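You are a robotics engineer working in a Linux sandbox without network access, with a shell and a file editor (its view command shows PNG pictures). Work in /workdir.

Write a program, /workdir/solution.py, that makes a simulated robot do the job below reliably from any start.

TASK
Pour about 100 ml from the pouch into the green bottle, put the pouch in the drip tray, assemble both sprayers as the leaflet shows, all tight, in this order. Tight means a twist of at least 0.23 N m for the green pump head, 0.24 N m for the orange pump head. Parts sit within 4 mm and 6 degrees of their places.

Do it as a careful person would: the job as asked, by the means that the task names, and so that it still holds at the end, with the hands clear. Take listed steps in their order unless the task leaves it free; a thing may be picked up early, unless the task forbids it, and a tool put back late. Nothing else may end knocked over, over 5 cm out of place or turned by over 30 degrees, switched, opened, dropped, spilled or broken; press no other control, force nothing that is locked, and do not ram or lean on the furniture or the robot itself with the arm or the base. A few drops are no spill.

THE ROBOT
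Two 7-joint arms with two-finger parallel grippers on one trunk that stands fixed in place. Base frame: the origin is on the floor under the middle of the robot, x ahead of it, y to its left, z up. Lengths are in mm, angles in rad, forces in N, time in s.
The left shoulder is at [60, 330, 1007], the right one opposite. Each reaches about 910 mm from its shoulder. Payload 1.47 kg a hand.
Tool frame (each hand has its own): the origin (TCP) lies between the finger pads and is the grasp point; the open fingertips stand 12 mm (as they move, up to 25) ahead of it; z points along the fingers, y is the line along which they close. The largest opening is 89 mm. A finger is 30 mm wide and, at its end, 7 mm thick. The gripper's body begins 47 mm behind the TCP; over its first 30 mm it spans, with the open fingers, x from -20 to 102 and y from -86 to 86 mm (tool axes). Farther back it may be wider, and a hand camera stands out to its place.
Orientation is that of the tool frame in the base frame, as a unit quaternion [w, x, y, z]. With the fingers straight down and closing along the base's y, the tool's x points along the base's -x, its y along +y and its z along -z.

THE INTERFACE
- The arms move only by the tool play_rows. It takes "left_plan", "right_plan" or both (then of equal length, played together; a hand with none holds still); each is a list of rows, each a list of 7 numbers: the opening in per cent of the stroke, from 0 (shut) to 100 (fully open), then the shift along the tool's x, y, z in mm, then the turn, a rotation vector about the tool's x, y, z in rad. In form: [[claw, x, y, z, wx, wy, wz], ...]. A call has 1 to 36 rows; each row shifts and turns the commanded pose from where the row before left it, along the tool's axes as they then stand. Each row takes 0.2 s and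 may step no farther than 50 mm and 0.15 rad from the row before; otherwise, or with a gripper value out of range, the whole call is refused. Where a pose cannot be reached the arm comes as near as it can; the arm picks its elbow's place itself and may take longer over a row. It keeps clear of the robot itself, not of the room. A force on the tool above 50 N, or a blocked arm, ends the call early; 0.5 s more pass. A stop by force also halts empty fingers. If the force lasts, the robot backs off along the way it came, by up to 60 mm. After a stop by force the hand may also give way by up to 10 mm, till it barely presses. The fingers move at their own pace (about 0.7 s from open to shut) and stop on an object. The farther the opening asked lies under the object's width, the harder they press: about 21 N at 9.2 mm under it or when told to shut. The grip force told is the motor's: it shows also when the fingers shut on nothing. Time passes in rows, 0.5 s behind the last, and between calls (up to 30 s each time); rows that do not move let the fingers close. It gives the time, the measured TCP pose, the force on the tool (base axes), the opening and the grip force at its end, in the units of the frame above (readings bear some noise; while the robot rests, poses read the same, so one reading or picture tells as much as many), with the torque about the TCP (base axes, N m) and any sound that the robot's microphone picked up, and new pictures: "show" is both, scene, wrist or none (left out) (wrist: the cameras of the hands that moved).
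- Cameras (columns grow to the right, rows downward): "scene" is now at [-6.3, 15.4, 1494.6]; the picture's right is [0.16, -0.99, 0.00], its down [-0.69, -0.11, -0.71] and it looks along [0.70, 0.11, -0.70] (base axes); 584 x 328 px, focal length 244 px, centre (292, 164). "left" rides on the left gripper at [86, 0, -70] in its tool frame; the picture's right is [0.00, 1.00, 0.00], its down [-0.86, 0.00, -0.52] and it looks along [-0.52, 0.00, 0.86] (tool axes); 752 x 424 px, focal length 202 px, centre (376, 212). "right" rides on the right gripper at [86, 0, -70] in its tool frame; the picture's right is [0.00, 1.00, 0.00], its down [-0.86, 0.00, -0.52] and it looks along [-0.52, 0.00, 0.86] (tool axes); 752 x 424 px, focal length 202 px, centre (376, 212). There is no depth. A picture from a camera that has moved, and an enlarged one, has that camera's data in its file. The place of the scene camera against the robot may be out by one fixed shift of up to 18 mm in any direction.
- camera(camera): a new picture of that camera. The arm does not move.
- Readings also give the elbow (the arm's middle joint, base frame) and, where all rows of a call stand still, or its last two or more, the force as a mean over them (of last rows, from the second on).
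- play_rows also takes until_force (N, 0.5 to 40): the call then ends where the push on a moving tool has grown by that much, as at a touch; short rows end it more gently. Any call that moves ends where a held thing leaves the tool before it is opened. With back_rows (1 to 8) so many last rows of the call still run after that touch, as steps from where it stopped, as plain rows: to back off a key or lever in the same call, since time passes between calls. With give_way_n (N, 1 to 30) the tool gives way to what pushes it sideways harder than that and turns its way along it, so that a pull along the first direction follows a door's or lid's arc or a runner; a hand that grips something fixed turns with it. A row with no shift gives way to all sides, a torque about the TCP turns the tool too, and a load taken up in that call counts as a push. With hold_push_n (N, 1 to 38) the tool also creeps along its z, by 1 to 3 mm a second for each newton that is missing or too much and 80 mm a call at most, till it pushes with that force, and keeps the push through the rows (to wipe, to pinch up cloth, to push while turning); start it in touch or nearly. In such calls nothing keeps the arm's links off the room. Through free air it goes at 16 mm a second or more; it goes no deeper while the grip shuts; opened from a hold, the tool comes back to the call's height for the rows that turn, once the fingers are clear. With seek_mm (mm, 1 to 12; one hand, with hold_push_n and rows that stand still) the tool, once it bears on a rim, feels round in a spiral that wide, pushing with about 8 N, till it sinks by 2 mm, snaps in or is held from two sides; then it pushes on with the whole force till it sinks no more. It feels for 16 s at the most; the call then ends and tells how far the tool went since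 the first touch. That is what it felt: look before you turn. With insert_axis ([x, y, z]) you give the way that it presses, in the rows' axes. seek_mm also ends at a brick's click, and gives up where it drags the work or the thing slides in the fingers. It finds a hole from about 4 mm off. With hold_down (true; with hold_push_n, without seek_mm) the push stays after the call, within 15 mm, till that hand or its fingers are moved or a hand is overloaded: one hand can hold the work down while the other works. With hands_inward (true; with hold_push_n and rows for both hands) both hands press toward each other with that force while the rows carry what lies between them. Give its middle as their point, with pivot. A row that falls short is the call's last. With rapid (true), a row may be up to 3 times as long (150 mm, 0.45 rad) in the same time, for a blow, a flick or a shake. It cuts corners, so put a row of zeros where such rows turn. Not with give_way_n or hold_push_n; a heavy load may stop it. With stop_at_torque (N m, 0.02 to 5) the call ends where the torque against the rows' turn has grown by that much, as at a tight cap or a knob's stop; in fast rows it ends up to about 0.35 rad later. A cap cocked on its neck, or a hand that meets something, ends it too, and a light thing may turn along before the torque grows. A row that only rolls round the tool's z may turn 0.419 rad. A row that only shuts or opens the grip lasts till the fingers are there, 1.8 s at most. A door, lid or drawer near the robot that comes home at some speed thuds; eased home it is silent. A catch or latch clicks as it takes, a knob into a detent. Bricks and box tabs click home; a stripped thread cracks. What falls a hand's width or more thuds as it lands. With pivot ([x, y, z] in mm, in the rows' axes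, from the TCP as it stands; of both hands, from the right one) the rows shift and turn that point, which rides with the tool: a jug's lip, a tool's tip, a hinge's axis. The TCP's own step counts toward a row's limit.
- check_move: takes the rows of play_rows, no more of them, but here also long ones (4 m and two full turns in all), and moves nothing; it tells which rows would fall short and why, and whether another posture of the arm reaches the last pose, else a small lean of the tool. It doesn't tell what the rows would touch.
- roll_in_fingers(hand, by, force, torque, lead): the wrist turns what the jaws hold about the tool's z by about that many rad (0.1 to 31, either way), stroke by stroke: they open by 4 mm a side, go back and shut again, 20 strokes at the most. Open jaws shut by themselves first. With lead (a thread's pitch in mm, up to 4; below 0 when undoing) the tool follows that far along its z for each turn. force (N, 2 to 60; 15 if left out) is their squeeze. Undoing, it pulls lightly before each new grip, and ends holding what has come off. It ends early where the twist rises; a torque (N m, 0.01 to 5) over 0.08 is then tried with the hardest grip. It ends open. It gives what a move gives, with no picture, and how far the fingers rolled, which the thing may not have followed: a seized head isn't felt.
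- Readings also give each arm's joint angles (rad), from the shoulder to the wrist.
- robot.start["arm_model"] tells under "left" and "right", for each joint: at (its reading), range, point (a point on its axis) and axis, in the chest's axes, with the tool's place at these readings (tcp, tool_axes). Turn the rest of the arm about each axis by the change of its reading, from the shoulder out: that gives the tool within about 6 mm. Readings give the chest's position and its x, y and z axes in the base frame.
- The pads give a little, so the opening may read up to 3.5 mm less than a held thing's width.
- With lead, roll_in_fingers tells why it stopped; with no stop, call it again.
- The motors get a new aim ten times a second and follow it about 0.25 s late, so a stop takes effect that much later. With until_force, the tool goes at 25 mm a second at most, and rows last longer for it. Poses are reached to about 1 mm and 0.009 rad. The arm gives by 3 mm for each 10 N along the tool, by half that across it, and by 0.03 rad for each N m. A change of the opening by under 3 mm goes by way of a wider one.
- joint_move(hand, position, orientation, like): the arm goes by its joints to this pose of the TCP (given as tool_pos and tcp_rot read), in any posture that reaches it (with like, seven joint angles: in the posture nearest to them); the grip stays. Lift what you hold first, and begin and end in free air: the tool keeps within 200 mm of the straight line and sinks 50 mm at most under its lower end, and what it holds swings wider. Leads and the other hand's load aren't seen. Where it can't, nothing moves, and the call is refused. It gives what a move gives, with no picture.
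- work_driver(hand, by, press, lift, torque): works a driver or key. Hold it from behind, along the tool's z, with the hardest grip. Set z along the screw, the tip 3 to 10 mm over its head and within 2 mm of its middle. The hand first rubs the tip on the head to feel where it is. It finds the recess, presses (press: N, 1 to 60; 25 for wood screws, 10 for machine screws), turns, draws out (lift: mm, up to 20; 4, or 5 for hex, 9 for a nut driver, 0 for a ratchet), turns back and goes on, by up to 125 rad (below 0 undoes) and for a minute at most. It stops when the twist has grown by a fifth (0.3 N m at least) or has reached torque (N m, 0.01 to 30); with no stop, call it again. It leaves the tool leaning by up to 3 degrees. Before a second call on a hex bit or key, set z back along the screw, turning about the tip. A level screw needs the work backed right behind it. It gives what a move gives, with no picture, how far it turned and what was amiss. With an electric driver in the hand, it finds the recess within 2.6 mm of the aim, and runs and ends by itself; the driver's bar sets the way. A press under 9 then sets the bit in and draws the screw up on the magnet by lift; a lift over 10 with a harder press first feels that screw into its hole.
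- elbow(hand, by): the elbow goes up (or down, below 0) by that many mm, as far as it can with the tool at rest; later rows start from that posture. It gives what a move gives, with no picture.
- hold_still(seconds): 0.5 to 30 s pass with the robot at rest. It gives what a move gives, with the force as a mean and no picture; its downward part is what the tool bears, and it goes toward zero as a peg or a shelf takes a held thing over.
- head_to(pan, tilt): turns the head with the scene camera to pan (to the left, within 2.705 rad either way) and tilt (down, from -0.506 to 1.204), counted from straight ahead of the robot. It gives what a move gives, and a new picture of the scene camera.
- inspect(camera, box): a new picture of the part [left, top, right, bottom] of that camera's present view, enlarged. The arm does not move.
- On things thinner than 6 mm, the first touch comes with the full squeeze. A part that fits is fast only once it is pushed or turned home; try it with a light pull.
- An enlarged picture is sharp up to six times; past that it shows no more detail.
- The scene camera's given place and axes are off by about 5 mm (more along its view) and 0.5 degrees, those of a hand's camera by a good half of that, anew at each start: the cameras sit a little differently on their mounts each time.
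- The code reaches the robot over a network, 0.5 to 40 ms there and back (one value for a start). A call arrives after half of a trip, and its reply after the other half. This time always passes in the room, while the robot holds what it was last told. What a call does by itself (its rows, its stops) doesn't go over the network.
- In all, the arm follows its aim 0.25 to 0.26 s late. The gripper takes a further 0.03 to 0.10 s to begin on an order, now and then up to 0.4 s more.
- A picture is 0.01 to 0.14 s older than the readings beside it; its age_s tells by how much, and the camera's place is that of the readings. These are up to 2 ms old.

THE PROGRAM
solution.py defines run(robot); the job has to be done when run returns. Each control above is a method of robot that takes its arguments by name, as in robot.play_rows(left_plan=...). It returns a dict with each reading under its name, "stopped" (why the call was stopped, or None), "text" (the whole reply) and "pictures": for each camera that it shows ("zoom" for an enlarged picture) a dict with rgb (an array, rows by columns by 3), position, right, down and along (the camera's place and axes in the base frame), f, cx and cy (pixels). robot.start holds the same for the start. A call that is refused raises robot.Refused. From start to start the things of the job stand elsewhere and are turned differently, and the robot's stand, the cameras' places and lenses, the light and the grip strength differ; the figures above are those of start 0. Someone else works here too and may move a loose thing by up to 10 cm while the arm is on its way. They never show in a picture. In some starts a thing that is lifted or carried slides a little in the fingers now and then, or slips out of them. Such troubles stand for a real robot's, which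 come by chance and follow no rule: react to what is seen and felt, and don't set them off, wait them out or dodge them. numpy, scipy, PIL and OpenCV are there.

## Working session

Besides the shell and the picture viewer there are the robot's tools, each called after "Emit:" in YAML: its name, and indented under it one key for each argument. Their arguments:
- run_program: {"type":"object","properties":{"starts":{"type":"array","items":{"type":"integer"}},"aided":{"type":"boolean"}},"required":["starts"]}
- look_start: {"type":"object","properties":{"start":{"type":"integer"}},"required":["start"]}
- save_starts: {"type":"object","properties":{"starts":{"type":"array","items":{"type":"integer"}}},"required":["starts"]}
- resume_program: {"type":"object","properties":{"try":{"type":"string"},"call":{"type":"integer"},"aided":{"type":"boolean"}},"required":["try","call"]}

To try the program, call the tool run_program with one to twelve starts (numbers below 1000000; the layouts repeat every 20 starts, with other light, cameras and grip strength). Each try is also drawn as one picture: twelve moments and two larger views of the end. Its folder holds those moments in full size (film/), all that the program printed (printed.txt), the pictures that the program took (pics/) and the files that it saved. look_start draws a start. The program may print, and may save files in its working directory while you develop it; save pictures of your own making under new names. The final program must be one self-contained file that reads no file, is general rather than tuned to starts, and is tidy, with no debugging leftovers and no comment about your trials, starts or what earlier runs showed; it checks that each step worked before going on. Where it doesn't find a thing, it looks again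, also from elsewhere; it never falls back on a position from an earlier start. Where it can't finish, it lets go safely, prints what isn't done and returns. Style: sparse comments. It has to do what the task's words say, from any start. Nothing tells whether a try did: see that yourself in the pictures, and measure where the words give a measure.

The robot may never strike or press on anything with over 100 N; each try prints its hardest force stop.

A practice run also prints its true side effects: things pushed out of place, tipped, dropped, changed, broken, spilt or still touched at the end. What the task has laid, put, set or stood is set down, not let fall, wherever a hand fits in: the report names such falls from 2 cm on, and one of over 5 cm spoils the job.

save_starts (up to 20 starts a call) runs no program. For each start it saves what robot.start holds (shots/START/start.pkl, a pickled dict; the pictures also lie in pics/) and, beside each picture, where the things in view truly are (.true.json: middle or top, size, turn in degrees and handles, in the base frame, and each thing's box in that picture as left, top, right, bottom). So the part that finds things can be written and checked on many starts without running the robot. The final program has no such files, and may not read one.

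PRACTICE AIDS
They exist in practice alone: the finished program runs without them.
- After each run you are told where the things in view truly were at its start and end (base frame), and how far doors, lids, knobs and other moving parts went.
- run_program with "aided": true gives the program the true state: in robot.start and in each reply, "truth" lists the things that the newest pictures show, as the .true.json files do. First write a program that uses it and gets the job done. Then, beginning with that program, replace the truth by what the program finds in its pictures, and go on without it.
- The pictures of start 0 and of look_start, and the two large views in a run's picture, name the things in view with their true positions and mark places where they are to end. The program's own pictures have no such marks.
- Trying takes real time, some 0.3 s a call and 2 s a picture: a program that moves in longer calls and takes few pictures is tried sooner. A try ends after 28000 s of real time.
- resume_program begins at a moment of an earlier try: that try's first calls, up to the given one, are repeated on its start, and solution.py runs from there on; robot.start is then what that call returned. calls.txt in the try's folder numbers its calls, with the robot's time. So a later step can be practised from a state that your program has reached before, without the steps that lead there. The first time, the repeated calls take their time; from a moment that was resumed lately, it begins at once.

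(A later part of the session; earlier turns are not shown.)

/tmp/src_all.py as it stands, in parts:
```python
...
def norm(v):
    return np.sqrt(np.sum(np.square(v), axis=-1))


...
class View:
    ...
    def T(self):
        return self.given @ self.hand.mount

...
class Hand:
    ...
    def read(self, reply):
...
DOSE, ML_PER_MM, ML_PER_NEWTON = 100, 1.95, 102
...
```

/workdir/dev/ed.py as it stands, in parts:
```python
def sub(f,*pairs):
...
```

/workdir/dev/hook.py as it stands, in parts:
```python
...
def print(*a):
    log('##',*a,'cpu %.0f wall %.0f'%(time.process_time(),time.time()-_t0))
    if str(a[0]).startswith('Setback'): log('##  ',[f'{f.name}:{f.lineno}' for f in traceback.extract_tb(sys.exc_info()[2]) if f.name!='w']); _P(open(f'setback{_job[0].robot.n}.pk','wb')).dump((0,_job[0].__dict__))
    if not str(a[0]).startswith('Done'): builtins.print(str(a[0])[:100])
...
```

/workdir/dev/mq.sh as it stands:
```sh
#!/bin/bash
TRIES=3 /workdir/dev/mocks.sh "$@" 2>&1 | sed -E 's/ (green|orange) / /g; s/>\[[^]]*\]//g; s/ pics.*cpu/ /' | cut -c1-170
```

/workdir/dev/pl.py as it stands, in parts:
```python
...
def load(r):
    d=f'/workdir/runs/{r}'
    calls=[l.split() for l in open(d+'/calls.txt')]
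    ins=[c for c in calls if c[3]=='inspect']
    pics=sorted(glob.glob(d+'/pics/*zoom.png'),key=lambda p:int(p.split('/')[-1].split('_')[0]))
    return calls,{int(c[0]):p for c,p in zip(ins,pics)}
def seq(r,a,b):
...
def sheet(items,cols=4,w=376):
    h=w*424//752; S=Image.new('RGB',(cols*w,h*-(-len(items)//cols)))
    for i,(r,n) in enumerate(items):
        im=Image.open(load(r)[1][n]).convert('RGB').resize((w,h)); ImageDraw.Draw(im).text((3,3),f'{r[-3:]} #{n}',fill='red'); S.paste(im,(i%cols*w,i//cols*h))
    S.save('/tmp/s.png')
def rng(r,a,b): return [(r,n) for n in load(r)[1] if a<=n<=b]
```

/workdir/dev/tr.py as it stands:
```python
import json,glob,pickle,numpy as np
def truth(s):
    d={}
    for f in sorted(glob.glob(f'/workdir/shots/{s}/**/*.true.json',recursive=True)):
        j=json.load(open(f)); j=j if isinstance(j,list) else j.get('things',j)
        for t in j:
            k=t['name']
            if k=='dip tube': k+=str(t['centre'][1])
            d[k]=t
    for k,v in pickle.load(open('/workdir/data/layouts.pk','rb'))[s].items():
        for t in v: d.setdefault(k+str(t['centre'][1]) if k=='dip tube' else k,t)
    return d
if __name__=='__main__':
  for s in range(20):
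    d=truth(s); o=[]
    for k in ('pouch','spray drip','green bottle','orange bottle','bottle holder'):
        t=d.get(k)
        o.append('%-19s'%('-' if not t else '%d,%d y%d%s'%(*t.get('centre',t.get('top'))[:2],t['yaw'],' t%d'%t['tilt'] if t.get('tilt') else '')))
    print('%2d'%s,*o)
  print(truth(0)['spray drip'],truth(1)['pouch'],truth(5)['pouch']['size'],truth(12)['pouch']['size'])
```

```bash
cd /workdir/dev; cat > t_flow.py <<'E'
from pl import *
import cv2,re,pickle
from scipy import ndimage
D={}
for d in sorted(glob.glob('/workdir/runs/0[56][28]_start1??'))+sorted(glob.glob('/workdir/runs/06[3-9]_start???')):
    r=d.split('/')[-1]; calls,P=load(r); tt={int(c[0]):float(c[1]) for c in calls}
    ns=sorted(P); pos=[np.array(json.load(open(P[n][:-3]+'json'))['position']) for n in ns]
    best=(0,0);i=0
    while i<len(ns):
        j=i
        while j+1<len(ns) and np.linalg.norm(pos[j+1]-pos[i])<2: j+=1
        if j-i>best[0] and pos[i][2]<900: best=(j-i,j)
        i=j+1
    use=ns[best[1]-best[0]+1:best[1]+1]
    ims=[cv2.GaussianBlur(np.array(Image.open(P[n]).convert('RGB')).astype(np.float32),(0,0),1) for n in use]
    L=np.log(ims[-1]+4); g=((L[...,1]-L[...,0])>0.4)&((L[...,1]-L[...,2])>0.15)
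    lab,_=ndimage.label(g); k=np.bincount(lab[170:300,330:420].ravel())[1:].argmax()+1
    ys,xs=np.nonzero(lab==k); top=int(np.percentile(ys,0.5)); row=xs[ys==top+3]; w=np.ptp(row); cx=int(row.mean())
    def prof(im): l=np.log(im+4); return (l[...,2]-l[...,0])[top-int(w*1.05):top-1,cx-w//5:cx+w//5].mean(1)
    e,f=prof(ims[0]),prof(ims[-1]); out=[]
    for im in ims:
        wet=ndimage.median_filter(prof(im)-e,5)>0.15
        gap=len(wet)-(np.nonzero(wet)[0].max()+1 if wet.any() else 0)
        out.append(100-1.95*gap*52/w*1.05)
    m=re.search(r'Poured (\d+).* (\d+) ml',open(d+'/printed.txt').read())
    D[r]=([tt[n] for n in use],out,m and m.groups())
    s=[f'{v:.0f}' for v in out[:-1] if v>15]
    print(r[-3:],m and m.groups(),' '.join(s[-16:]))
pickle.dump(D,open('/tmp/flow.pkl','wb'))
E
python3 t_flow.py
```

```text
101 ('100', '106') 20 50 68 84 95
103 ('100', '104') 28 30 30 30 30 30 30 30 30 30 30 30 49 73 91
107 ('98', '92') 24 47 65 78 90
108 ('98', '109') 26 26 26 29 55 73 86 100
109 ('100', '105') 25 51 70 84 96
110 ('97', '102') 45 55 69 81 90
111 ('98', '101') 16 17 22 25 26 26 25 26 26 38 54 63 71 79 86 92
114 ('96', '106') 31 39 32 39 45 52 59 69 69 69 69 69 77 84 91 96
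115 ('98', '103') 23 30 30 30 30 39 47 57 58 64 62 62 68 78 86 97Traceback (most recent call last):
  File "/workdir/dev/t_flow.py", line 17, in <module>
    lab,_=ndimage.label(g); k=np.bincount(lab[170:300,330:420].ravel())[1:].argmax()+1
                              ~~~~~~~~~~~~~~~~~~~~~~~~~~~~~~~~~~~~~~~~~~~~~~~~~~~~^^
ValueError: attempt to get argmax of an empty sequence
```

```bash
cd /workdir/dev; sed -i "s/    r=d.split('\/')\[-1\]; calls/    if d.endswith('116'): continue\n    r=d.split('\/')[-1]; calls/" t_flow.py; python3 t_flow.py | tail -14
```

```text
117 ('100', '100') 23 49 68 81 100
119 ('96', '97') 45 45 45 45 48 49 55 60 65 66 69 68 68 74 83 90
120 ('98', '116') 25 45 51 51 51 51 51 51 51 51 51 51 51 65 89 100
122 ('98', '100') 40 57 84 97
124 ('98', '105') 16 16 16 22 51 66 81 92
125 ('97', '98') 21 42 61 74 84 94
126 ('98', '102') 17 17 17 17 17 17 17 17 17 17 17 24 58 73 90
131 ('100', '105') 39 44 44 53 53 53 58 65 70 75 75 75 75 77 84 94
132 ('98', '107') 16 16 16 16 16 16 16 16 16 16 16 26 50 71 82 100
133 ('100', '99') 16 16 16 16 16 23 53 69 82 94
135 ('97', '105') 37 65 80 96
136 ('100', '105') 24 26 36 34 25 43 51 58 65 70 72 72 72 72 83 93
138 ('100', '107') 21 21 21 21 21 21 19 19 30 56 73 87 100
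139 ('98', '101') 20 20 20 20 20 20 20 20 20 20 19 43 53 73 88 100
```

```bash
cd /workdir/dev; python3 - <<'E'
from pl import *
for d in sorted(glob.glob('/workdir/runs/0[56][28]_start1??')):
    r=d.split('/')[-1]; calls,P=load(r); t=np.array([float(c[1]) for c in calls])
    print(r[-3:],[int(c[0]) for c,dt in zip(calls[1:],np.diff(t)) if c[3]=='hold_still' and 6.3<dt<7.2],end='; ')
E
```

```text
101 []; 103 []; 107 []; 108 []; 109 []; 110 []; 111 [1097]; 114 []; 115 []; 116 []; 117 []; 119 []; 120 []; 122 []; 124 []; 125 []; 126 []; 131 []; 132 []; 133 [1133, 1166]; 135 []; 136 []; 138 [926, 971]; 139 []; 
```

```bash
cd /workdir/dev; python3 - <<'E'
from pl import *
seq('062_start133',1085,1200); print(); seq('062_start138',880,1000)
sheet(rng('062_start133',1085,1166)+rng('062_start138',880,971))
E
```

```text
h1.0 P#1086(+63,t1688)[378, -33, 892]
 R1.4 J3.2 J1.1 h1.0 P#1091(+64,t1695)[630, -296, 896]
 h1.0 P#1093(+64,t1696)[630, -296, 896]
 R0.8 R2.3 R1.1 R1.2 J2.7 J2.4 J1.4 J1.4 J1.5 h1.1 P#1104(+64,t1712)[549, -298, 850]
 J2.7 h1.0 P#1107(+64,t1716)[563, -77, 1143]
 J2.6 h1.1 P#1110(+64,t1720)[505, 140, 992]
 R1.6 J3.5 J3.1 R0.7 R2.4 R1.1 R1.1 h1.1 R0.7 R2.0 R0.8 R0.7 R0.7 R0.8 R0.7 R0.8 R0.7 R0.7 R0.8 R0.7 h1.0 R1.8 h6.5 R2.1 R0.9 R1.2 J2.8 J0.9 h1.1 P#1140(+64,t1763)[551, -296, 849]
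 J2.9 h1.0 P#1143(+64,t1767)[608, -14, 1108]
 J1.8 h1.1 P#1146(+64,t1770)[564, -78, 1143]
 R0.9 J3.8 R0.7 R2.4 R1.1 R1.2 R1.9 R0.7 R0.7 R0.8 R0.7 R0.7 R0.8 R0.7 R0.8 R0.7 R0.7 h1.1 R1.7 h6.5 R1.4 R0.9 R1.1 J2.9 J2.2 J1.2 J1.3 J1.1 R0.8 R4.5 R1.1 R1.3 J1.8 J1.7 J1.2 h1.0 P#1183(+65,t1824)[379, 508, 1160]
 J2.2 h1.0 P#1186(+65,t1827)[622, 536, 1264]
 J2.7 J1.2 h1.1 P#1190(+65,t1832)[421, 634, 1127]
 J1.5 J1.4 h1.1 P#1194(+65,t1836)[328, 492, 1163]
 J3.1 h1.1 P#1197(+65,t1840)[588, 411, 1267]
 J2.3 h1.1 P#1200(+65,t1844)[578, 235, 1267]


P#880(+59,t1341)[467, -31, 968]
 R1.1 J2.5 J1.1 h1.0 P#885(+59,t1346)[563, 8, 892]
 h1.0 P#887(+59,t1347)[563, 8, 892]
 R0.8 R2.5 R0.9 R1.1 J2.7 J1.8 J1.2 J1.6 h1.0 P#897(+59,t1361)[598, 286, 850]
 J2.1 h1.0 P#900(+59,t1364)[571, 64, 1142]
 J2.3 h1.0 P#903(+59,t1367)[519, -131, 1057]
 R0.9 J3.3 J3.1 R0.7 R2.3 R1.1 R1.1 h1.0 R0.7 R1.6 R0.7 R0.7 R0.7 R0.8 R0.7 R0.7 R0.7 R0.7 R0.7 R0.7 h1.0 R1.5 h6.5 R1.3 R0.9 R1.1 J3.1 J0.7 h1.0 P#933(+59,t1407)[598, 287, 850]
 J2.8 h1.0 P#936(+60,t1411)[625, -48, 1170]
 J2.5 J2.4 h1.0 P#940(+60,t1417)[521, 172, 1142]
 J2.6 h1.0 P#943(+60,t1421)[463, 45, 1107]
 J1.8 J2.1 J2.1 h1.0 P#948(+60,t1428)[658, -270, 1103]
 R0.9 J3.1 J3.1 R0.7 R2.5 R1.1 R1.1 h1.0 R0.7 R1.8 R0.7 R0.7 R0.7 R0.7 R0.7 R0.7 R0.7 R0.7 R0.7 R0.7 h1.0 R1.5 h6.5 R1.3 R0.9 R1.4 J2.9 J1.6 J1.5 R0.7 R4.3 R0.9 R1.3 J2.8 J3.0 h1.0 P#985(+60,t1483)[498, 385, 1186]
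 J3.3 h1.0 P#988(+61,t1488)[580, 506, 1255]
 J2.7 h1.0 P#991(+61,t1491)[351, 643, 1181]
 J2.0 h1.0 P#994(+61,t1494)[656, 556, 1168]
 J2.5 h1.0 P#997(+61,t1498)[600, 289, 1268]
 J1.4 h1.0 P#1000(+61,t1500)[667, 268, 1265]
```

View /tmp/s.png

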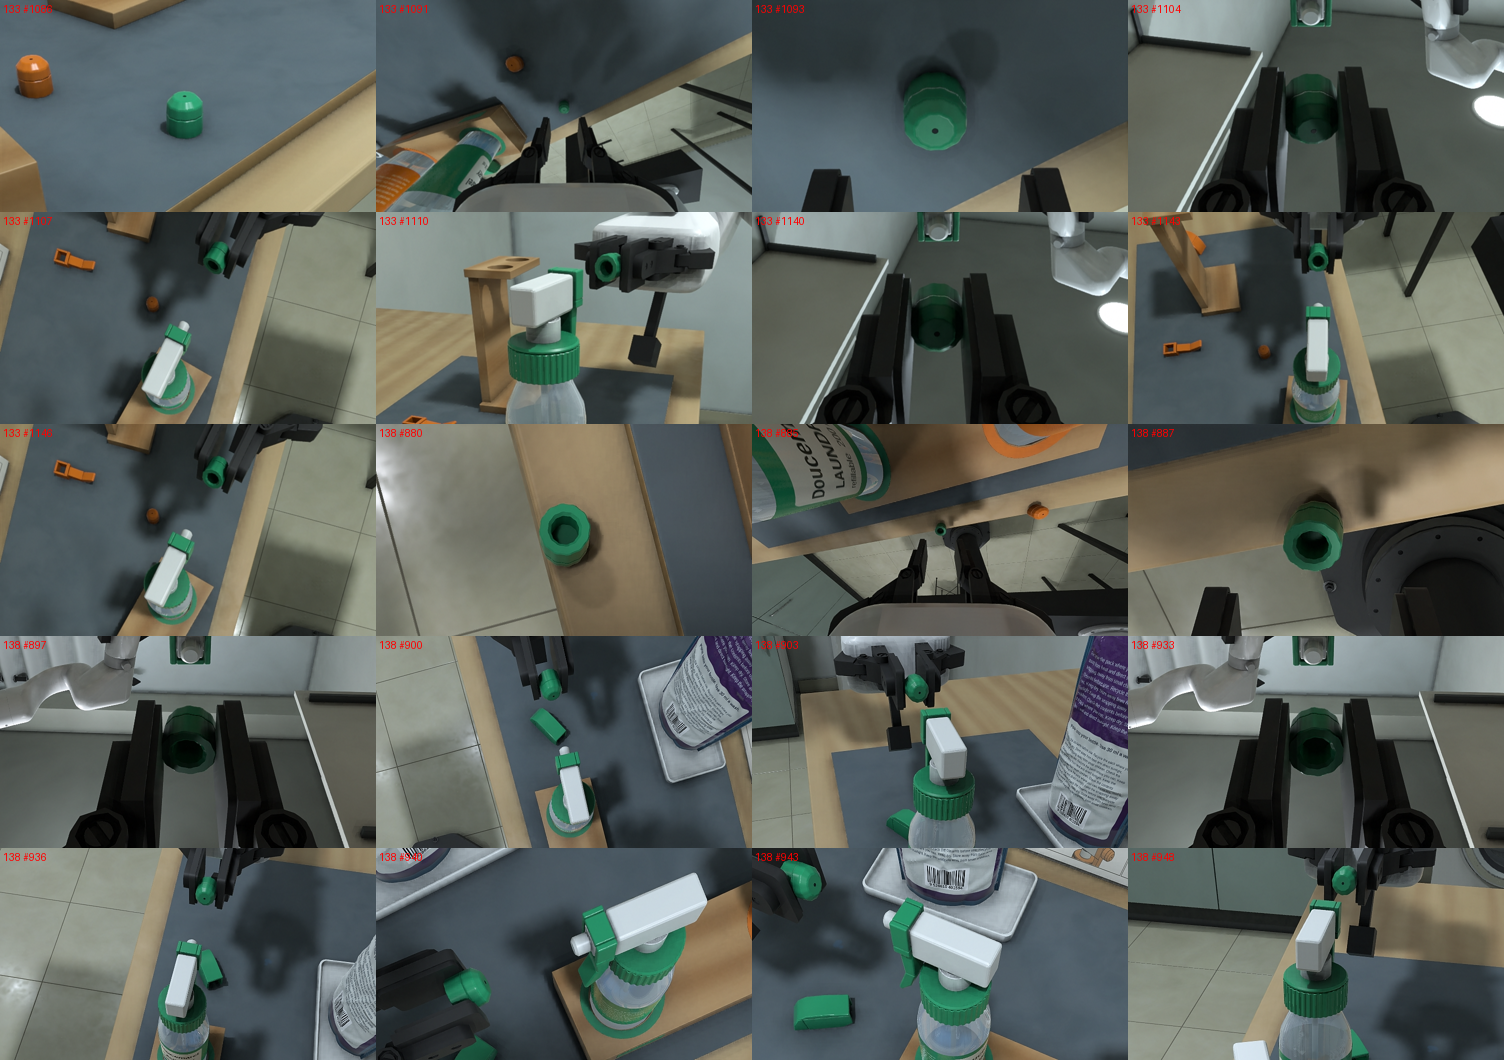

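```bash
cd /workdir/dev; cat >> pl.py <<'E'
def tours(r):
    calls,P=load(r); ns=sorted(P); J=[json.load(open(P[n][:-3]+'json')) for n in ns]
    k=J[0]['f']/(J[0]['cy']+1e-9); T=[abs(j['cy']-J[0]['cy'])<25 and abs(j['f']/J[0]['f']-1)<0.06 for j in J]
    return [ns[i] for i in range(1,len(ns)-8) if all(T[i:i+8]) and not T[i-1]]
def before(r,n,k=4): return [(r,m) for m in sorted(load(r)[1]) if m<n][-k:]
E
python3 - <<'E'
from pl import *
it=[]
for s in (120,122,124,131,132,133,139):
    r=f'062_start{s}'; T=tours(r); print(s,T)
    if s in (124,132,133):
        for n in T: it+=before(r,n,5)
sheet(it,5,300)
E
```

```text
120 [363]
122 []
124 [451, 876]
131 [487, 1058]
132 [103, 190]
133 [698, 1183, 1675, 1776]
139 [840]
```

View /tmp/s.png

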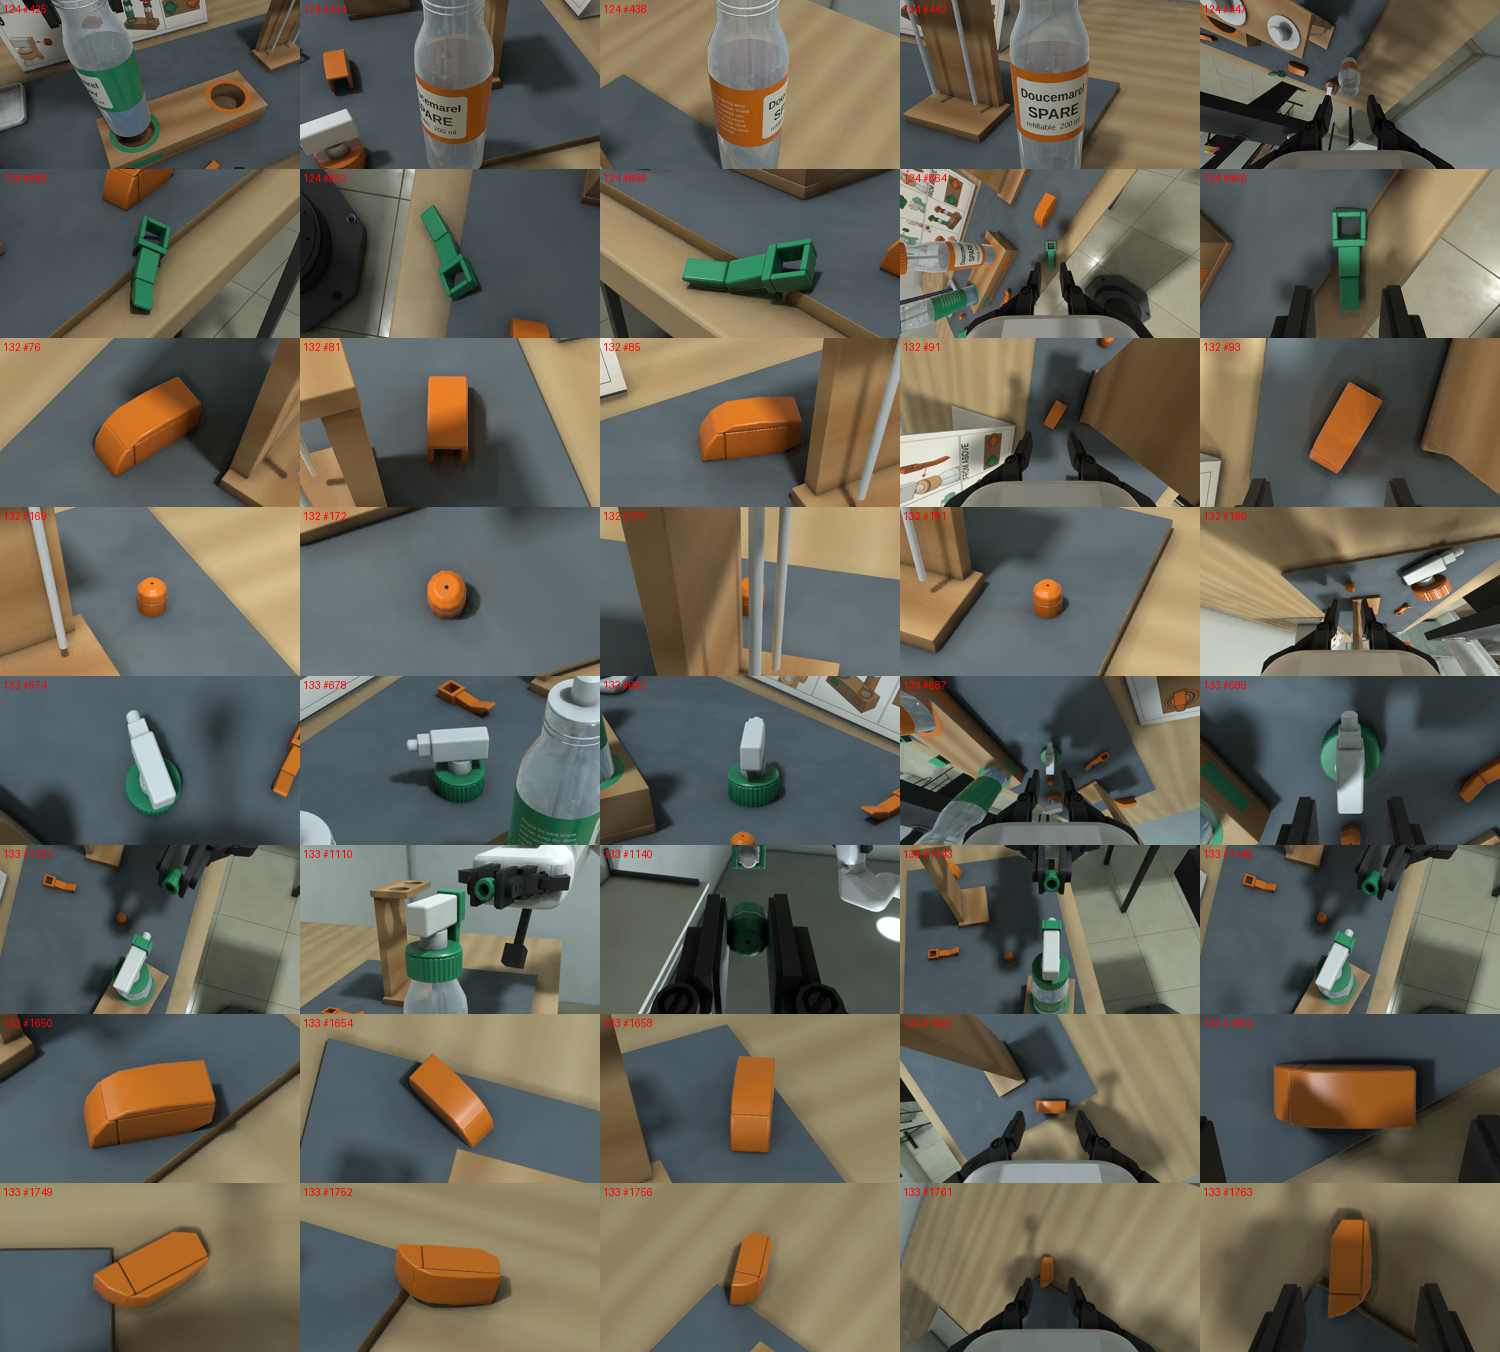

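```bash
cd /workdir/dev; sed -n 30,200p src/10_geom.py; cat src/35_fit.py
```

```text
    """A thing has left the fingers."""


class Missing(Trouble):
    """A thing is nowhere to be seen."""


# ---------------------------------------------------------------- geometry

def norm(v):
    return np.sqrt(np.sum(np.square(v), axis=-1))


def unit(v):
    return v / np.maximum(norm(v), 1e-9)[..., None]


def dot(a, b):
    return np.sum(a * b, axis=-1)


def wrap(angle):
    return (angle + np.pi) % (2 * np.pi) - np.pi


def heading(angle):
    return np.stack([np.cos(angle), np.sin(angle), np.zeros_like(angle)], -1)


def bearing(v):
    return np.arctan2(v[..., 1], v[..., 0])


def rot(v):
    v = np.array(v, float)
    return Rotation.from_rotvec(v.reshape(-1, 3)).as_matrix().reshape(v.shape + (3,))


def rotvec(R):
    return Rotation.from_matrix(np.array(R).reshape(-1, 3, 3)).as_rotvec().reshape(R.shape[:-1])


def pose(p=(0, 0, 0), R=np.eye(3)):
    p = np.asarray(p, float)
    T = np.zeros(np.broadcast_shapes(p.shape[:-1], R.shape[:-2]) + (4, 4))
    T[..., :3, :3], T[..., :3, 3], T[..., 3, 3] = R, p, 1
    return T


def turn(v):
    return pose(R=rot(v))


def upright(p, yaw):
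    return pose(p, rot(np.multiply.outer(yaw, Z)))


def axes(z, x):
    """Rotation with the given z axis and its x axis as near to x as can be."""
    z = unit(z)
    x = unit(x - z * dot(x, z)[..., None])
    return np.stack(np.broadcast_arrays(x, np.cross(z, x), z), -1)


def inv(T):
    return np.linalg.inv(T)


def at(T):
    return T[..., :3, 3]


def apply(T, points):
    points = np.asarray(points, float)
    origin = at(T) if points.ndim == 1 else at(T)[..., None, :]
    return points @ np.swapaxes(T[..., :3, :3], -1, -2) + origin


def shifted(T, v):
    return pose(at(T) + v, T[..., :3, :3])


def backed(T, distance):
    return shifted(T, -distance * T[..., :3, 2])


def about(point, v):
    """The turn by rotation vector v about a point."""
    return pose(point) @ turn(v) @ pose(-point)


def twist(A, B):
    """Rotation vector, in the base frame, that turns A into B."""
    return rotvec(B[..., :3, :3] @ np.swapaxes(A[..., :3, :3], -1, -2))


def lean(T):
    return np.arccos(np.clip(T[..., 2, 2], -1, 1))


def between(keys, step, angle):
    """Poses along straight legs through the key poses (axis -3), the first one included."""
    out = [keys[..., 0, :, :]]
    for k in range(1, keys.shape[-3]):
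        A, B = keys[..., k - 1, :, :], keys[..., k, :, :]
        d, w = at(B) - at(A), twist(A, B)
        n = int(np.ceil(max(norm(d).max() / step, norm(w).max() / angle, 1)))
        out += [pose(at(A) + d * i / n, rot(w * i / n) @ A[..., :3, :3]) for i in range(1, n + 1)]
    return np.stack(out, -3)


def legs(*keys):
    return np.stack(np.broadcast_arrays(*keys), -3)


class Solid:
    """A box whose upright edges are grown by a radius; with no width it is a cylinder."""

    def __init__(self, T, half, radius=0.0):
        self.T, self.half, self.radius = T, np.array(half, float), radius

    def moved(self, T, pad=0.0):
        return Solid(T @ self.T, self.half + pad * Z, self.radius + pad)

    def extent(self):
        return np.abs(self.T[:3, :3]) @ (self.half + self.radius * (X + Y))

    def distance(self, points):
        d = np.abs((points - at(self.T)) @ self.T[:3, :3]) - self.half
        side = norm(np.maximum(d[..., :2], 0)) + np.minimum(d[..., :2].max(-1), 0) - self.radius
        outside = np.hypot(np.maximum(side, 0), np.maximum(d[..., 2], 0))
        return outside + np.minimum(np.maximum(side, d[..., 2]), 0)


def block(low, high):
    low, high = np.array(low, float), np.array(high, float)
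    return Solid(pose((low + high) / 2), np.abs(high - low) / 2)


def rod(a, b, radius):
    a, b = np.array(a, float), np.array(b, float)
    side = X if abs(unit(b - a)[0]) < 0.9 else Y
    return Solid(pose((a + b) / 2, axes(b - a, side)), [0, 0, norm(b - a) / 2], radius)


ROOMY = 20.0


def clearance(centres, radii, solids):
    """Least gap, up to ROOMY, between each set of balls (axis -2) and the solids."""
    points = centres.reshape(-1, 3)
    r = np.broadcast_to(radii, centres.shape[:-1]).ravel()
    gap = np.full(len(points), ROOMY)
    x, y, z = np.ascontiguousarray(points.T)
    bottom = z - r - ROOMY
    for solid in solids:
        middle, extent = at(solid.T), solid.extent()
        near = np.flatnonzero(bottom < middle[2] + extent[2])
        near = near[np.abs(y[near] - middle[1]) < r[near] + extent[1] + ROOMY]
        near = near[np.abs(x[near] - middle[0]) < r[near] + extent[0] + ROOMY]
        if len(near):
            gap[near] = np.minimum(gap[near], solid.distance(points[near]) - r[near])
    return gap.reshape(centres.shape[:-1]).min(-1)


# ---------------------------------------------------------------- fitting shapes to pictures

def contacts(thing, poses, view, slack, screens):
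    """Compare the outline of the thing, at each of the poses, with the blobs inside it.

    For each patch and compass direction this gives the outermost point, the direction in space,
    how many mm the blobs reach beyond that point, and how uncertain that is (inf if hidden).
    """
    T, rows, out = view.T, np.arange(len(poses))[:, None], []
    for hue, points in thing.patches:
        P = apply(poses, points)
        pixels = view.project(P)
        reach = pixels @ COMPASS.T
        outer = reach.argmax(1)
        scale = np.abs((P[rows, outer] - at(T)) @ T[:3, 2]) / view.f
        shown = view.frames(pixels)
        if thing.kind == "bottle":  # only the near side of the label shows its colour
            outward = unit(points * (X + Y)) @ np.swapaxes(poses[:, :3, :3], 1, 2)
            facing = dot(outward, unit(at(T) - P))
            shown &= (facing > -0.14) & (facing.max(1, keepdims=True) > 0.45)
        P, shown = P[rows, outer], shown[rows, outer]
        sight, margin = unit(P - at(T)), slack + 2 * thing.shape.rough
        if screens is not None:
            mirrored_in_pad = blocked(at(T), P + 5 * sight, view.screens)
            shown &= ~blocked(at(T), P, screens) & ~mirrored_in_pad
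            margin = margin + 6 * mirrored_in_pad
        blobs = view.blobs(hue)
        inside = (blobs < (reach.max(1) + margin / scale + 1)[:, None]).all(-1)
        seen = np.where(inside[..., None], blobs, -1e4).max(1, initial=-1e4)
        across = COMPASS @ T[:3, :2].T
        across = unit(across - T[:3, 2] * (dot(sight, across) / (sight @ T[:3, 2]))[..., None])
        blur = thing.shape.rough + scale * (1 + view.f / 1500)
        out.append((P, across, (seen - reach.max(1)) * scale, np.where(shown, blur, np.inf)))
    return out


def align(thing, poses, views, slacks, screens=None, stiffness=np.eye(6) * 1e-3):
    """Refine each of the poses. Also gives the share of the outline that fits, and how much was seen.

    The stiffness weighs shifts (mm) and turns (rad) away from the given poses.
    """
    centre = thing.outline.mean(0)
    moved = np.zeros((len(poses), 6, 1))
    for slack in slacks:
        found = [c for view in views for c in contacts(thing, poses, view, slack, screens)]
        P, across, miss, blur = (np.concatenate(column, 1) for column in zip(*found))
        middle = apply(poses, centre)
        J = np.concatenate([across, np.cross(P - middle[:, None], across)], -1)
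        weight = 1 / (1 + (miss / (blur + 0.4 * slack - 0.7)) ** 2) ** 2 / blur ** 2
        weighted = np.swapaxes(J * weight[..., None], 1, 2)
        step = np.linalg.solve(weighted @ J + stiffness + np.diag([0.01] * 3 + [10] * 3),
                               weighted @ miss[..., None] - stiffness @ moved)
        moved += step
        poses = pose(step[:, :3, 0]) @ about(middle, step[:, 3:, 0]) @ poses
    shown = np.isfinite(blur)
    fitting = shown / (1 + ((miss - (J @ step)[..., 0]) / blur) ** 2)
    fitting, shown = np.reshape([fitting, shown], (2, len(poses), len(views), -1, len(COMPASS))).sum((2, 4))
    return poses, (fitting / (thing.shape.vivid * shown + 4)).mean(1)


RESTING = np.diag([0, 0, 1e5, 1e9, 1e9, 0])


def recognise(thing, spot, views, screens, ground, close):
    """The best pose of the thing with its first patch near this spot, how well it fits,
    and by how much it beats the best pose that is turned quite differently."""
    views = [view for view in views if view.frames(view.project(spot))] or views
    shape = thing.shape
    poses = thing.resting(shape.stances, spot, ground)
    slacks = max(shape.span[1] / 5, 20) * np.array([1, 0.8, 0.6, 0.4, 0.25])
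    poses, quality = align(thing, poses, views, slacks, stiffness=RESTING)
    poses = poses[np.argsort(-quality)]
    distinct = ~np.tril(shape.alike(poses[:, None], poses), -1).any(1)
    level, resting = align(thing, poses[distinct][:10 if close else 5], views, (6, 3, 3), screens, RESTING)
    loose, tilted = align(thing, level, views, (*slacks, *np.geomspace(slacks[-1], 3, 3), 3), screens)
    poses, quality = np.vstack([level, loose]), np.append(resting, tilted - 0.09)
    quality -= 0.02 * np.maximum(np.abs(thing.footing(poses) - max(ground, MAT)) - 13, 0)
    quality -= (0.15 if thing.kind == "nozzle" and not close else 0.03) * (lean(poses) > 0.7)
    T = poses[quality.argmax()]
    lead = quality.max() - quality[~shape.alike(poses, T)].max(initial=0)
    if shape.is_round and abs(T[2, 2]) < 0.7:
        T = neck_first(T, views) if thing.kind == "bottle" else T
        T = pose(at(T), axes(T[:3, 2], Z))
    return T, quality.max(), lead


def is_gone(thing, view, screens):
    """Whether the view plainly shows the thing's place without it."""
    hue, points = thing.patches[0]
    points, eye = apply(thing.T, points), at(view.T)
    pixels, sight = view.project(points), eye - thing.middle()
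    edge_on = {"bottle": unit(sight)[2] > 0.75, "holder": unit(sight)[2] < 0.35}.get(thing.kind)
    if edge_on or not view.frames(pixels).all() or norm(sight) > 400:
        return False
    if blocked(eye, points, [s.moved(np.eye(4), 4) for s in screens + view.screens]).any():
        return False
    inside = cv2.fillConvexPoly(np.zeros(view.size[::-1], np.uint8), cv2.convexHull(pixels.astype(np.int32)), 1)
    return view.mask(hue)[inside > 0].mean() < 0.05


def neck_first(T, views):
    """The label doesn't tell which way a bottle lies, but its foot is broad and bright."""
    flipped = T @ about(77 * Z, np.pi * T[2, :3])
    side = unit(np.cross(T[:3, 2], Z))

    def blue(T):
        points = apply(T, np.outer(range(6, 18, 2), Z))[:, None] + np.outer([-22, -20, 20, 22], side)
        return np.array([view.sample(view.rgb[..., 2], points) for view in views])

    return T if np.nansum(blue(T) - blue(flipped)) > 0 else flipped


CELL = 3
FLOOR_PLAN = [475, -750, 0] + CELL * np.moveaxis(np.mgrid[:160, :500, :1][..., 0], 0, -1)


def votes(views, hue, height, screens=()):
    """For each cell of the floor plan at this height: 1 if all views show the colour, -1 if none."""
    grid = FLOOR_PLAN + height * Z
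    seen = np.array([view.sample(view.mask(hue), grid) for view in views])
    for view, values in zip(views, seen):
        shown = np.isfinite(values)
        values[shown] += np.where(blocked(at(view.T), grid[shown], screens), np.nan, 0)
    return 2 * np.nansum(seen, 0) / (np.isfinite(seen).sum(0) + 0.01) - 1


def rectangle(score, size, yaws, height):
    """The pose at which a rectangle covers the highest mean score of the floor plan, and that mean."""
    fits = []
    for yaw in yaws:
        spin = cv2.getRotationMatrix2D((250, 80), -yaw, 1) + [[0, 0, 20], [0, 0, 190]]
        means = cv2.boxFilter(cv2.warpAffine(score.astype(np.float32), spin, (540, 540), borderValue=-1),
                              -1, (size[1] // CELL | 1, size[0] // CELL | 1))
        _, top, _, where = cv2.minMaxLoc(cv2.GaussianBlur(means, (0, 0), 1.5))
        fits.append((top, yaw, *cv2.invertAffineTransform(spin) @ [*where, 1]))
    top, yaw, column, row = max(fits)
    return upright(FLOOR_PLAN[0, 0] + [CELL * row, CELL * column, height], rad(yaw)), top


def find_mat(views):
    bare = ndimage.binary_fill_holes(votes(views, "wood", MAT) < 0)
    return rectangle(2.0 * bare - 1, (340, 880), np.arange(-12, 12.1, 0.4), TABLE)


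def find_tray(views, screens):
    white = np.clip(2 * votes(views, "white", MAT + 9, screens) + 0.6, -1, 1)
    return rectangle(white, (180, 95), np.arange(0, 180, 2.0), MAT)


def spots(thing, views, lift=0):
    """Places at which several views show a blob like the thing's first patch."""
    half, (narrow, wide) = len(COMPASS) // 2, thing.shape.span
    places = [np.zeros((0, 3))]
    for view in views:
        blobs = view.blobs(thing.patches[0][0])
        rays, eye = view.rays(blobs @ COMPASS / half), at(view.T)
        for height in thing.shape.heights:
            way = (TABLE + lift + height - eye[2]) / rays[:, 2]
            span = (blobs[:, :half] + blobs[:, half:]).max(1) * way * (rays @ view.T[:3, 2]) / view.f
            places.append((eye + way[:, None] * rays)[(span > narrow) & (span < wide)])
    places = np.vstack(places)
    places = places[(np.abs(places[:, :2] - [700, 0]) < [250, 800]).all(1)]
    while len(places) > 1:
        close = norm(places[:, None] - places) < 6 + narrow / 3
        group = close[close.sum(1).argmax()]
        if group.sum() < 2:
            break
        yield np.median(places[group], 0)
        places = places[~group]
```

```bash
cd /workdir/dev; grep -n '#\|"""' src/20_models.py src/40_kin.py | cut -c1-190; cat ed.py; grep -n "sleep\|filling\|def photo" mock.py
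```

```text
src/20_models.py:3:# ---------------------------------------------------------------- the things
src/20_models.py:9:    """Rows of x, y, z, radius for a string of balls from a to b."""
src/20_models.py:19:    """Points on circles round an upright axis, given as radius and height."""
src/20_models.py:32:    """Orientations from pairs of a rotation vector in degrees and a count of bearings."""
src/20_models.py:38:    """Solids stand for a thing at rest, balls for it when carried, patches for how it looks.
src/20_models.py:44:    """
src/20_models.py:56:        """Whether the thing is turned about the same way at these poses."""
src/20_models.py:127:    """Something on the table or in a hand. What is seated on it rides along."""
src/20_models.py:156:        """Take on a part of the same colour, which from now on is seen as one with it."""
src/20_models.py:166:        """Its poses on the ground, with the first patch over the spot."""
src/20_models.py:172:        """The height of the ground that would bear it at each pose."""
src/40_kin.py:3:# ---------------------------------------------------------------- arm model
src/40_kin.py:5:UPPER, FORE, WRIST = (52.5, 293.0), (77.5, 342.5), (76.0, 247.0)  # sideways offset, length
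src/40_kin.py:7:UNBENT = 0.1  # below this angle of joint 6 the wrist is bent back
src/40_kin.py:13:    """How far the fingertips stand ahead of the TCP at this opening."""
src/40_kin.py:22:    """Rows of x, y, z, radius that cover the hand, in the tool frame."""
src/40_kin.py:56:    """Kinematics of one arm. Every method takes batches."""
src/40_kin.py:60:        self.flip = flip = np.sign(model["axis"][0][2])  # the arms are mirror images
src/40_kin.py:65:        """Tool pose, and a point on and the direction of each joint's axis."""
src/40_kin.py:108:        """How much farther the arm could stretch at this tool pose."""
src/40_kin.py:115:        """The most comfortable distinct joint vectors for each pose, and their costs."""
src/40_kin.py:154:        """Joint paths that follow the tool paths as the controller does, and which are sound."""
def sub(f,*pairs):
    import glob
    p=glob.glob(f'/workdir/dev/src/{f}*.py')[0] if f[0].isdigit() else '/workdir/dev/'+f
    s=open(p).read()
    for a,b in zip(pairs[::2],pairs[1::2]):
        assert s.count(a)==1,(s.count(a),a)
        s=s.replace(a,b)
    open(p,'w').write(s)
60:def photo(self,hand,points=None,box=None): self.wait(); self.robot.pics+=1
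80:filling=blueness
```

```bash
cd /workdir/dev; python3 - <<'E'
from ed import sub
sub('10','import itertools\n','import itertools\nimport time\n')
sub('80','''                flow = np.clip((levels[-1] - levels[-3]) / 2, 0, 10)
                if levels[-1] + 0.6 * flow > DOSE - 6 or sum(losses[-8:]) / 8 > DOSE + 10:
                    break
''','''                flow = (levels[-1] - levels[-3]) / 2
                to_go = (DOSE - levels[-1]) / np.clip(0.8 * (levels[-1] - levels[-2]), 4.5, 15) - AFTERFLOW
                if to_go < 1.1:  # s; the next look would come too late
                    time.sleep(max(to_go, 0))
                    break
                if sum(losses[-8:]) / 8 > DOSE + 10:
                    break
''','''DRY_TILT = 64  # degrees; nothing runs out of the pouch yet
''','''DRY_TILT = 64  # degrees; nothing runs out of the pouch yet
AFTERFLOW = 0.8  # s from a picture till the stream can be cut off
''')
E
sed -n 1,140p mock.py | cut -c1-220
```

```text
import pickle,glob,time,sys,traceback,inspect as _i
sys.path.insert(0,'/workdir/dev')
from tr import truth
src=''.join(open(f).read() for f in sorted(glob.glob('/workdir/dev/src/*.py')))
import os; src=src.replace('self.setbacks in range(6)','self.setbacks in range(%s)'%os.environ.get('TRIES',6)); open('/tmp/src_all.py','w').write(src)
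exec(compile(src,'/tmp/src_all.py','exec'))
np.set_printoptions(precision=1,suppress=True,linewidth=200)
NAMES={'bottle':'bottle','head':'pump head','trigger':'trigger lever','nozzle':'nozzle','hood':'sprayer hood'}
MID={'bottle':[0,0,75],'head':[1,0,26],'trigger':[0,0,7],'nozzle':[0,0,8.4],'hood':[0,0,12.2],'holder':[0,0,19],'pouch':[0,0,125.4],'tube':[0,0,78],'tray':[0,0,4]}
VERB='-v' in sys.argv
class Robot:
    class Refused(Exception): pass
    def __init__(s,n):
        s.start=pickle.load(open(f'/workdir/shots/{n%20}/start.pkl','rb')); s.n=n; s.calls=0; s.t=0; s.pics=0
        s.link={k:Linkage(s.start['arm_model'][k],s.start['chest position']) for k in('left','right')}
        s.q={k:np.array(s.start[k+'_joint angles'])*s.link[k].signs for k in s.link}; s.w={k:88.9 for k in s.link}; s.T={k:s.link[k].tool(s.q[k]) for k in s.link}
        s.start.update(s.reply())
    def reply(s):
        r=dict(text='',stopped=None); s.calls+=1
        for k in s.link:
            T=s.link[k].tool(s.q[k])
            r.update({k+'_tool_pos':at(T),k+'_tcp_rot':np.roll(Rotation.from_matrix(T[:3,:3]).as_quat(),1),k+'_joint angles':s.q[k]*s.link[k].signs,k+'_width':s.w[k],k+'_torque':np.zeros(3),k+'_force':np.zeros(3)})
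        return r
    def hold_still(s,seconds): s.t+=seconds; return s.reply()
    def joint_move(s,hand,position,orientation,like):
        s.q[hand]=np.array(like)*s.link[hand].signs; s.T[hand]=s.link[hand].tool(s.q[hand]); s.t+=3; return s.reply()
    def play_rows(s,left_plan=None,right_plan=None,**o):
        k='left' if left_plan else 'right'; rows=np.array(left_plan or right_plan); P=[s.T[k]]
        assert norm(rows[:,1:4]).max()<=50 and norm(rows[:,4:]).max()<=.15
        for r in rows: P.append(P[-1]@pose(r[1:4],rot(r[4:])))
        J,ok=s.link[k].track(s.q[k][None],np.array(P)[None]); s.q[k]=J[0,-1]; s.T[k]=P[-1]; s.t+=.5+.2*len(rows)
        s.uns=getattr(s,'uns',0)+(not ok[0])
        if not ok[0] and (VERB or _i.stack()[4].function!='sweep'): print('   UNSOUND',k,[f.function for f in _i.stack()[3:7]],J[0,-1].round(2).tolist())
        h=s.job.hands[k=='right']; s.w[k]=max(rows[-1,0]*.889,h.grip.width if h.grip else 0)
        return s.reply()
def survey(self):
    self.robot.job=self; self.park()
    if self.mat.T is not None: return
    self.tour(0); self.unseen=[]
    n=self.robot.n; d=truth(n%20); R=np.random.default_rng(n)
    tubes=[t for k,t in d.items() if k.startswith('dip tube')]
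    tubes=[tubes[0],max(tubes,key=lambda t:abs(t['centre'][1]-tubes[0]['centre'][1]))]
    if len(tubes)<2: tubes=[dict(centre=[710,y,848],yaw=-90) for y in(-244,-296)]
    for c,t in zip(COLOURS,tubes): self.parts['tube',c].T=pose(np.array(t['centre'])-78*Z)
    a,b=sorted((at(self.parts['tube',c].T) for c in COLOURS),key=lambda p:p[1]); self.stand.T=upright([*((a+b)/2)[:2],MAT],bearing(b-a)); b_=d['sprayer board']; self.mat.T=upright([*b_['centre'][:2],TABLE],rad(b_['yaw']+
    t=d.get('spray drip',dict(top=[800,300],yaw=-90)); self.tray.T=upright([*t['top'][:2],MAT],rad(t['yaw']))
    todo=[]
    for th in self.things:
        if th.T is not None: continue
        t=d.get({'holder':'bottle holder','pouch':'pouch'}.get(th.kind) or th.colour+' '+NAMES[th.kind])
        if t is None or (n>=20 and th.kind not in('holder','pouch') and R.random()<.3): todo.append((th,t)); continue
        tl=t.get('tilt',0); tl=tl if tl>60 else 0; O=upright(0*Z,rad(t['yaw']))@turn(rad(tl)*X)
        th.T=th.resting(O,np.array(t['centre']),MAT); th.T[:2,3]=(t['centre']-apply(O,MID[th.kind]))[:2]
    for th,t in todo:
        while 1:
            p=np.array([R.uniform(530,800),R.uniform(-400,400),760]) if t is None else np.r_[t['centre'][:2]+R.uniform(-70,70,2),760]
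            if p[0]>490 and min(s.distance(p) for s in self.screens()+self.tray.solids())>38: break
        th.T=th.resting(upright(0*Z,R.uniform(0,7)),p,MAT)
Cell.survey=survey
def photo(self,hand,points=None,box=None): self.wait(); self.robot.pics+=1
Cell.photo=photo
def swung(v,h): return h.load.T,0
def recognise(thing,*a,**k):
    T=thing.T
    if len(thing.shape.spins)>1 and abs(T[2,2])<.7: T=pose(at(T),axes(T[:3,2],Z))
    return T,1,1
def align(thing,poses,*a,**k): return poses,np.ones(len(poses))
def is_gone(*a): return False
def feel(self,shift,force,step=3):
    who=sys._getframe(1).f_code.co_name; cut={'clasp':0,'set_down':12,'insert':6}[who]
    self.play(shifted(self.aim,shift-unit(shift)*cut),step=step); self.cell.sounds='snap'*(who=='insert' and self.load.kind in('trigger','hood','nozzle'))
    if who=='set_down': self.cell.robot.moved.append(f'{self.load}>{at(self.load.T)[:2].round().astype(int)}')
    if who=='clasp' and sys._getframe(1).f_locals['thing'].kind in('pouch','stand'): k_=sys._getframe(1).f_locals['thing'].kind; self.cell.robot.moved.append(k_[0].upper()+self.name[0]+str(GRIPS[k_].index(self.grip)))
    if VERB: print('   ',who,self.name,self.load or sys._getframe(1).f_locals['thing'],at(self.T),'tilt',np.degrees(np.arccos(-self.T[2,2])).round(),self.grip.width)
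    return cut>0
Hand.feel=feel
Job.twist_felt=lambda s,h:.6
Job.weigh=lambda s,h,t:170 if s.parts['bottle','green'].wet else 270
def blueness(v,b): blueness.n+=1; return max(0,4*(blueness.n-18))
filling=blueness
_ro=Hand.route
def route(s,g,m,sc,low):
    r=_ro(s,g,m,sc,low)
    if r and s.load and not low: s.cell.robot.moved.append(f'HIGH:{s.load.kind}')
    return r
Hand.route=route
_p=print
def print(*a):
    if VERB or not str(a[0]).startswith(('Done','Poured')): _p(*[str(x)[:130 if VERB else 70] for x in a])
    if VERB and str(a[0]).startswith('Setback'): _p([f'{f.name}:{f.lineno}' for f in traceback.extract_tb(sys.exc_info()[2])])
_tr=Job.trickle
def trickle(s,*a): s.full_weight=0; _tr(s,*a); s.full_weight=270
Job.trickle=trickle
if __name__=='__main__':
  for n in [int(a) for a in sys.argv[1:] if a.isdigit()]:
    t0=time.process_time(); r=Robot(n); r.moved=[]; blueness.n=0; run(r); _p(f'== {n}: calls {r.calls} t {r.t:.0f} pics {r.pics} uns {r.uns} cpu {time.process_time()-t0:.0f}',*r.moved,flush=True)
def upto(n,k=1):
    "run until the k-th setback; give the frames' locals"
    global print
    class Stop(BaseException): pass
    out={}; cnt=[0]
    def print(*a):
        if str(a[0]).startswith('Setback'):
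            cnt[0]+=1; _p(a[0],[f'{f.name}:{f.lineno}' for f in traceback.extract_tb(sys.exc_info()[2])])
            if cnt[0]==k:
                for f,_ in traceback.walk_tb(sys.exc_info()[2]): out[f.f_code.co_name]=type('L',(),dict(f.f_locals))
                raise Stop
    r=Robot(n); r.moved=[]; blueness.n=0
    try: run(r)
    except Stop: pass
    print=_p
    return r.job,out
def save(j,o,name):
    "pickle a mock job for rl.state"
    g=globals(); known={**{k:g[k] for k in('Job','Hand','Thing','Solid','View','Linkage','Grip')},**{'S'+k:v for k,v in SHAPES.items()},**{f'G{k}{i}':x for k,v in {**GRIPS,**{'r'+k:v for k,v in RESCUES.items()},'b':BODY_
    ids={id(v):k for k,v in known.items()}
    class P(pickle.Pickler):
        def persistent_id(s,o): return 'none' if isinstance(o,Robot) else ids.get(id(o))
    P(open('/workdir/runs/../tmp/'+name+'.pk','wb')).dump((0,j.__dict__))
```

```bash
cd /workdir/dev; rm -rf /tmp/bg; mkdir /tmp/bg; cat > bgm.sh <<'E'
#!/bin/bash
cd /workdir/dev; export OMP_NUM_THREADS=1 OPENBLAS_NUM_THREADS=1 TRIES=4
echo "$@" | tr ' ' '\n' | nice -n 19 xargs -P${P:-2} -I{} sh -c 'timeout 900 python3 mock.py {} > /tmp/bg/{}.txt 2>&1'
E
chmod +x bgm.sh; setsid nohup ./bgm.sh $(seq 20 59) >/dev/null 2>&1 &
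sleep 570; cat /tmp/bg/*.txt | sed -E 's/ (green|orange) / /g; s/>\[[^]]*\]//g; s/ pics.*cpu/ /' | cut -c1-130 | uniq -c
```

```text
cat: '/tmp/bg/*.txt': No such file or directory
```

```bash
cd /workdir/dev; which nice setsid nohup; ./bgm.sh 20 21 2>&1 | head -5 & sleep 3; ls /tmp/bg; ps aux | grep -c "mock.py"
```

```text
/bin/nice
/bin/nohup
20.txt
21.txt
8which: no setsid in (/usr/local/sbin:/usr/local/bin:/usr/sbin:/usr/bin:/sbin:/bin)
```

```bash
cd /workdir/dev; sleep 50; nohup ./bgm.sh $(seq 22 59) >/dev/null 2>&1 &
sleep 500; cat /tmp/bg/*.txt | sed -E 's/ (green|orange) / /g; s/>\[[^]]*\]//g; s/ pics.*cpu/ /' | cut -c1-130 | uniq -c
```

```text
      1 == 20: calls 929 t 1696  50 Pl1 pouch head nozzle holder trigger
      1    UNSOUND right ['go', 'withdraw', 'let_go', 'swivel'] [0.01, 0.39, 0.51, 1.5, -0.2, 1.3, -2.99]
      1 == 21: calls 1004 t 1844  127 bottle Pl2 pouch bottle nozzle holder head
      1 == 22: calls 972 t 1798  55 hood Pl1 pouch trigger holder nozzle head trigger trigger
      1 == 23: calls 962 t 1763  48 Pl1 pouch nozzle holder trigger trigger
      1 == 24: calls 1016 t 1876  65 hood Pl8 pouch Pl1 pouch nozzle trigger holder trigger
      1 == 25: calls 1014 t 1878  79 Pl3 pouch Pl0 pouch bottle head trigger holder head head
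      1 == 26: calls 1006 t 1834  47 Pl3 pouch Pl1 pouch hood holder trigger trigger nozzle
      1 == 27: calls 951 t 1750  47 hood Pl1 pouch trigger holder head
      1 == 28: calls 975 t 1777  45 head bottle Pl1 pouch bottle holder head
      1 == 29: calls 959 t 1789  71 Pl1 pouch nozzle trigger holder head
      1 == 30: calls 1135 t 2109  65 hood bottle Pr10 pouch Pl1 pouch bottle head holder nozzle trigger nozzle
      1 == 31: calls 1004 t 1845  76 nozzle Pl10 pouch Pr0 pouch Pl1 pouch head trigger trigger holder
      1 == 32: calls 1128 t 2095  66 hood nozzle bottle Pl3 pouch Pl1 pouch bottle holder trigger head head nozzle
      1    UNSOUND right ['go', 'withdraw', 'let_go', 'swivel'] [0.02, 0.39, 0.51, 1.5, -0.2, 1.31, -2.99]
      1 == 34: calls 949 t 1740  46 Pl3 pouch Pl2 pouch trigger holder head
```

```bash
cd /workdir; cat dev/src/*.py > solution.py; python3 -c "import solution; print(solution.AFTERFLOW)"; diff /tmp/solution_060.py solution.py; cp solution.py /tmp/solution_063.py; rm -rf /tmp/src_063; cp -r dev/src /tmp/src_063
```

```text
0.8
8a9
> import time
1816a1818
> AFTERFLOW = 0.8  # s from a picture till the stream can be cut off
1921,1922c1923,1928
<                 flow = np.clip((levels[-1] - levels[-3]) / 2, 0, 10)
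<                 if levels[-1] + 0.6 * flow > DOSE - 6 or sum(losses[-8:]) / 8 > DOSE + 10:
---
>                 flow = (levels[-1] - levels[-3]) / 2
>                 to_go = (DOSE - levels[-1]) / np.clip(0.8 * (levels[-1] - levels[-2]), 4.5, 15) - AFTERFLOW
>                 if to_go < 1.1:  # s; the next look would come too late
>                     time.sleep(max(to_go, 0))
>                     break
>                 if sum(losses[-8:]) / 8 > DOSE + 10:
```

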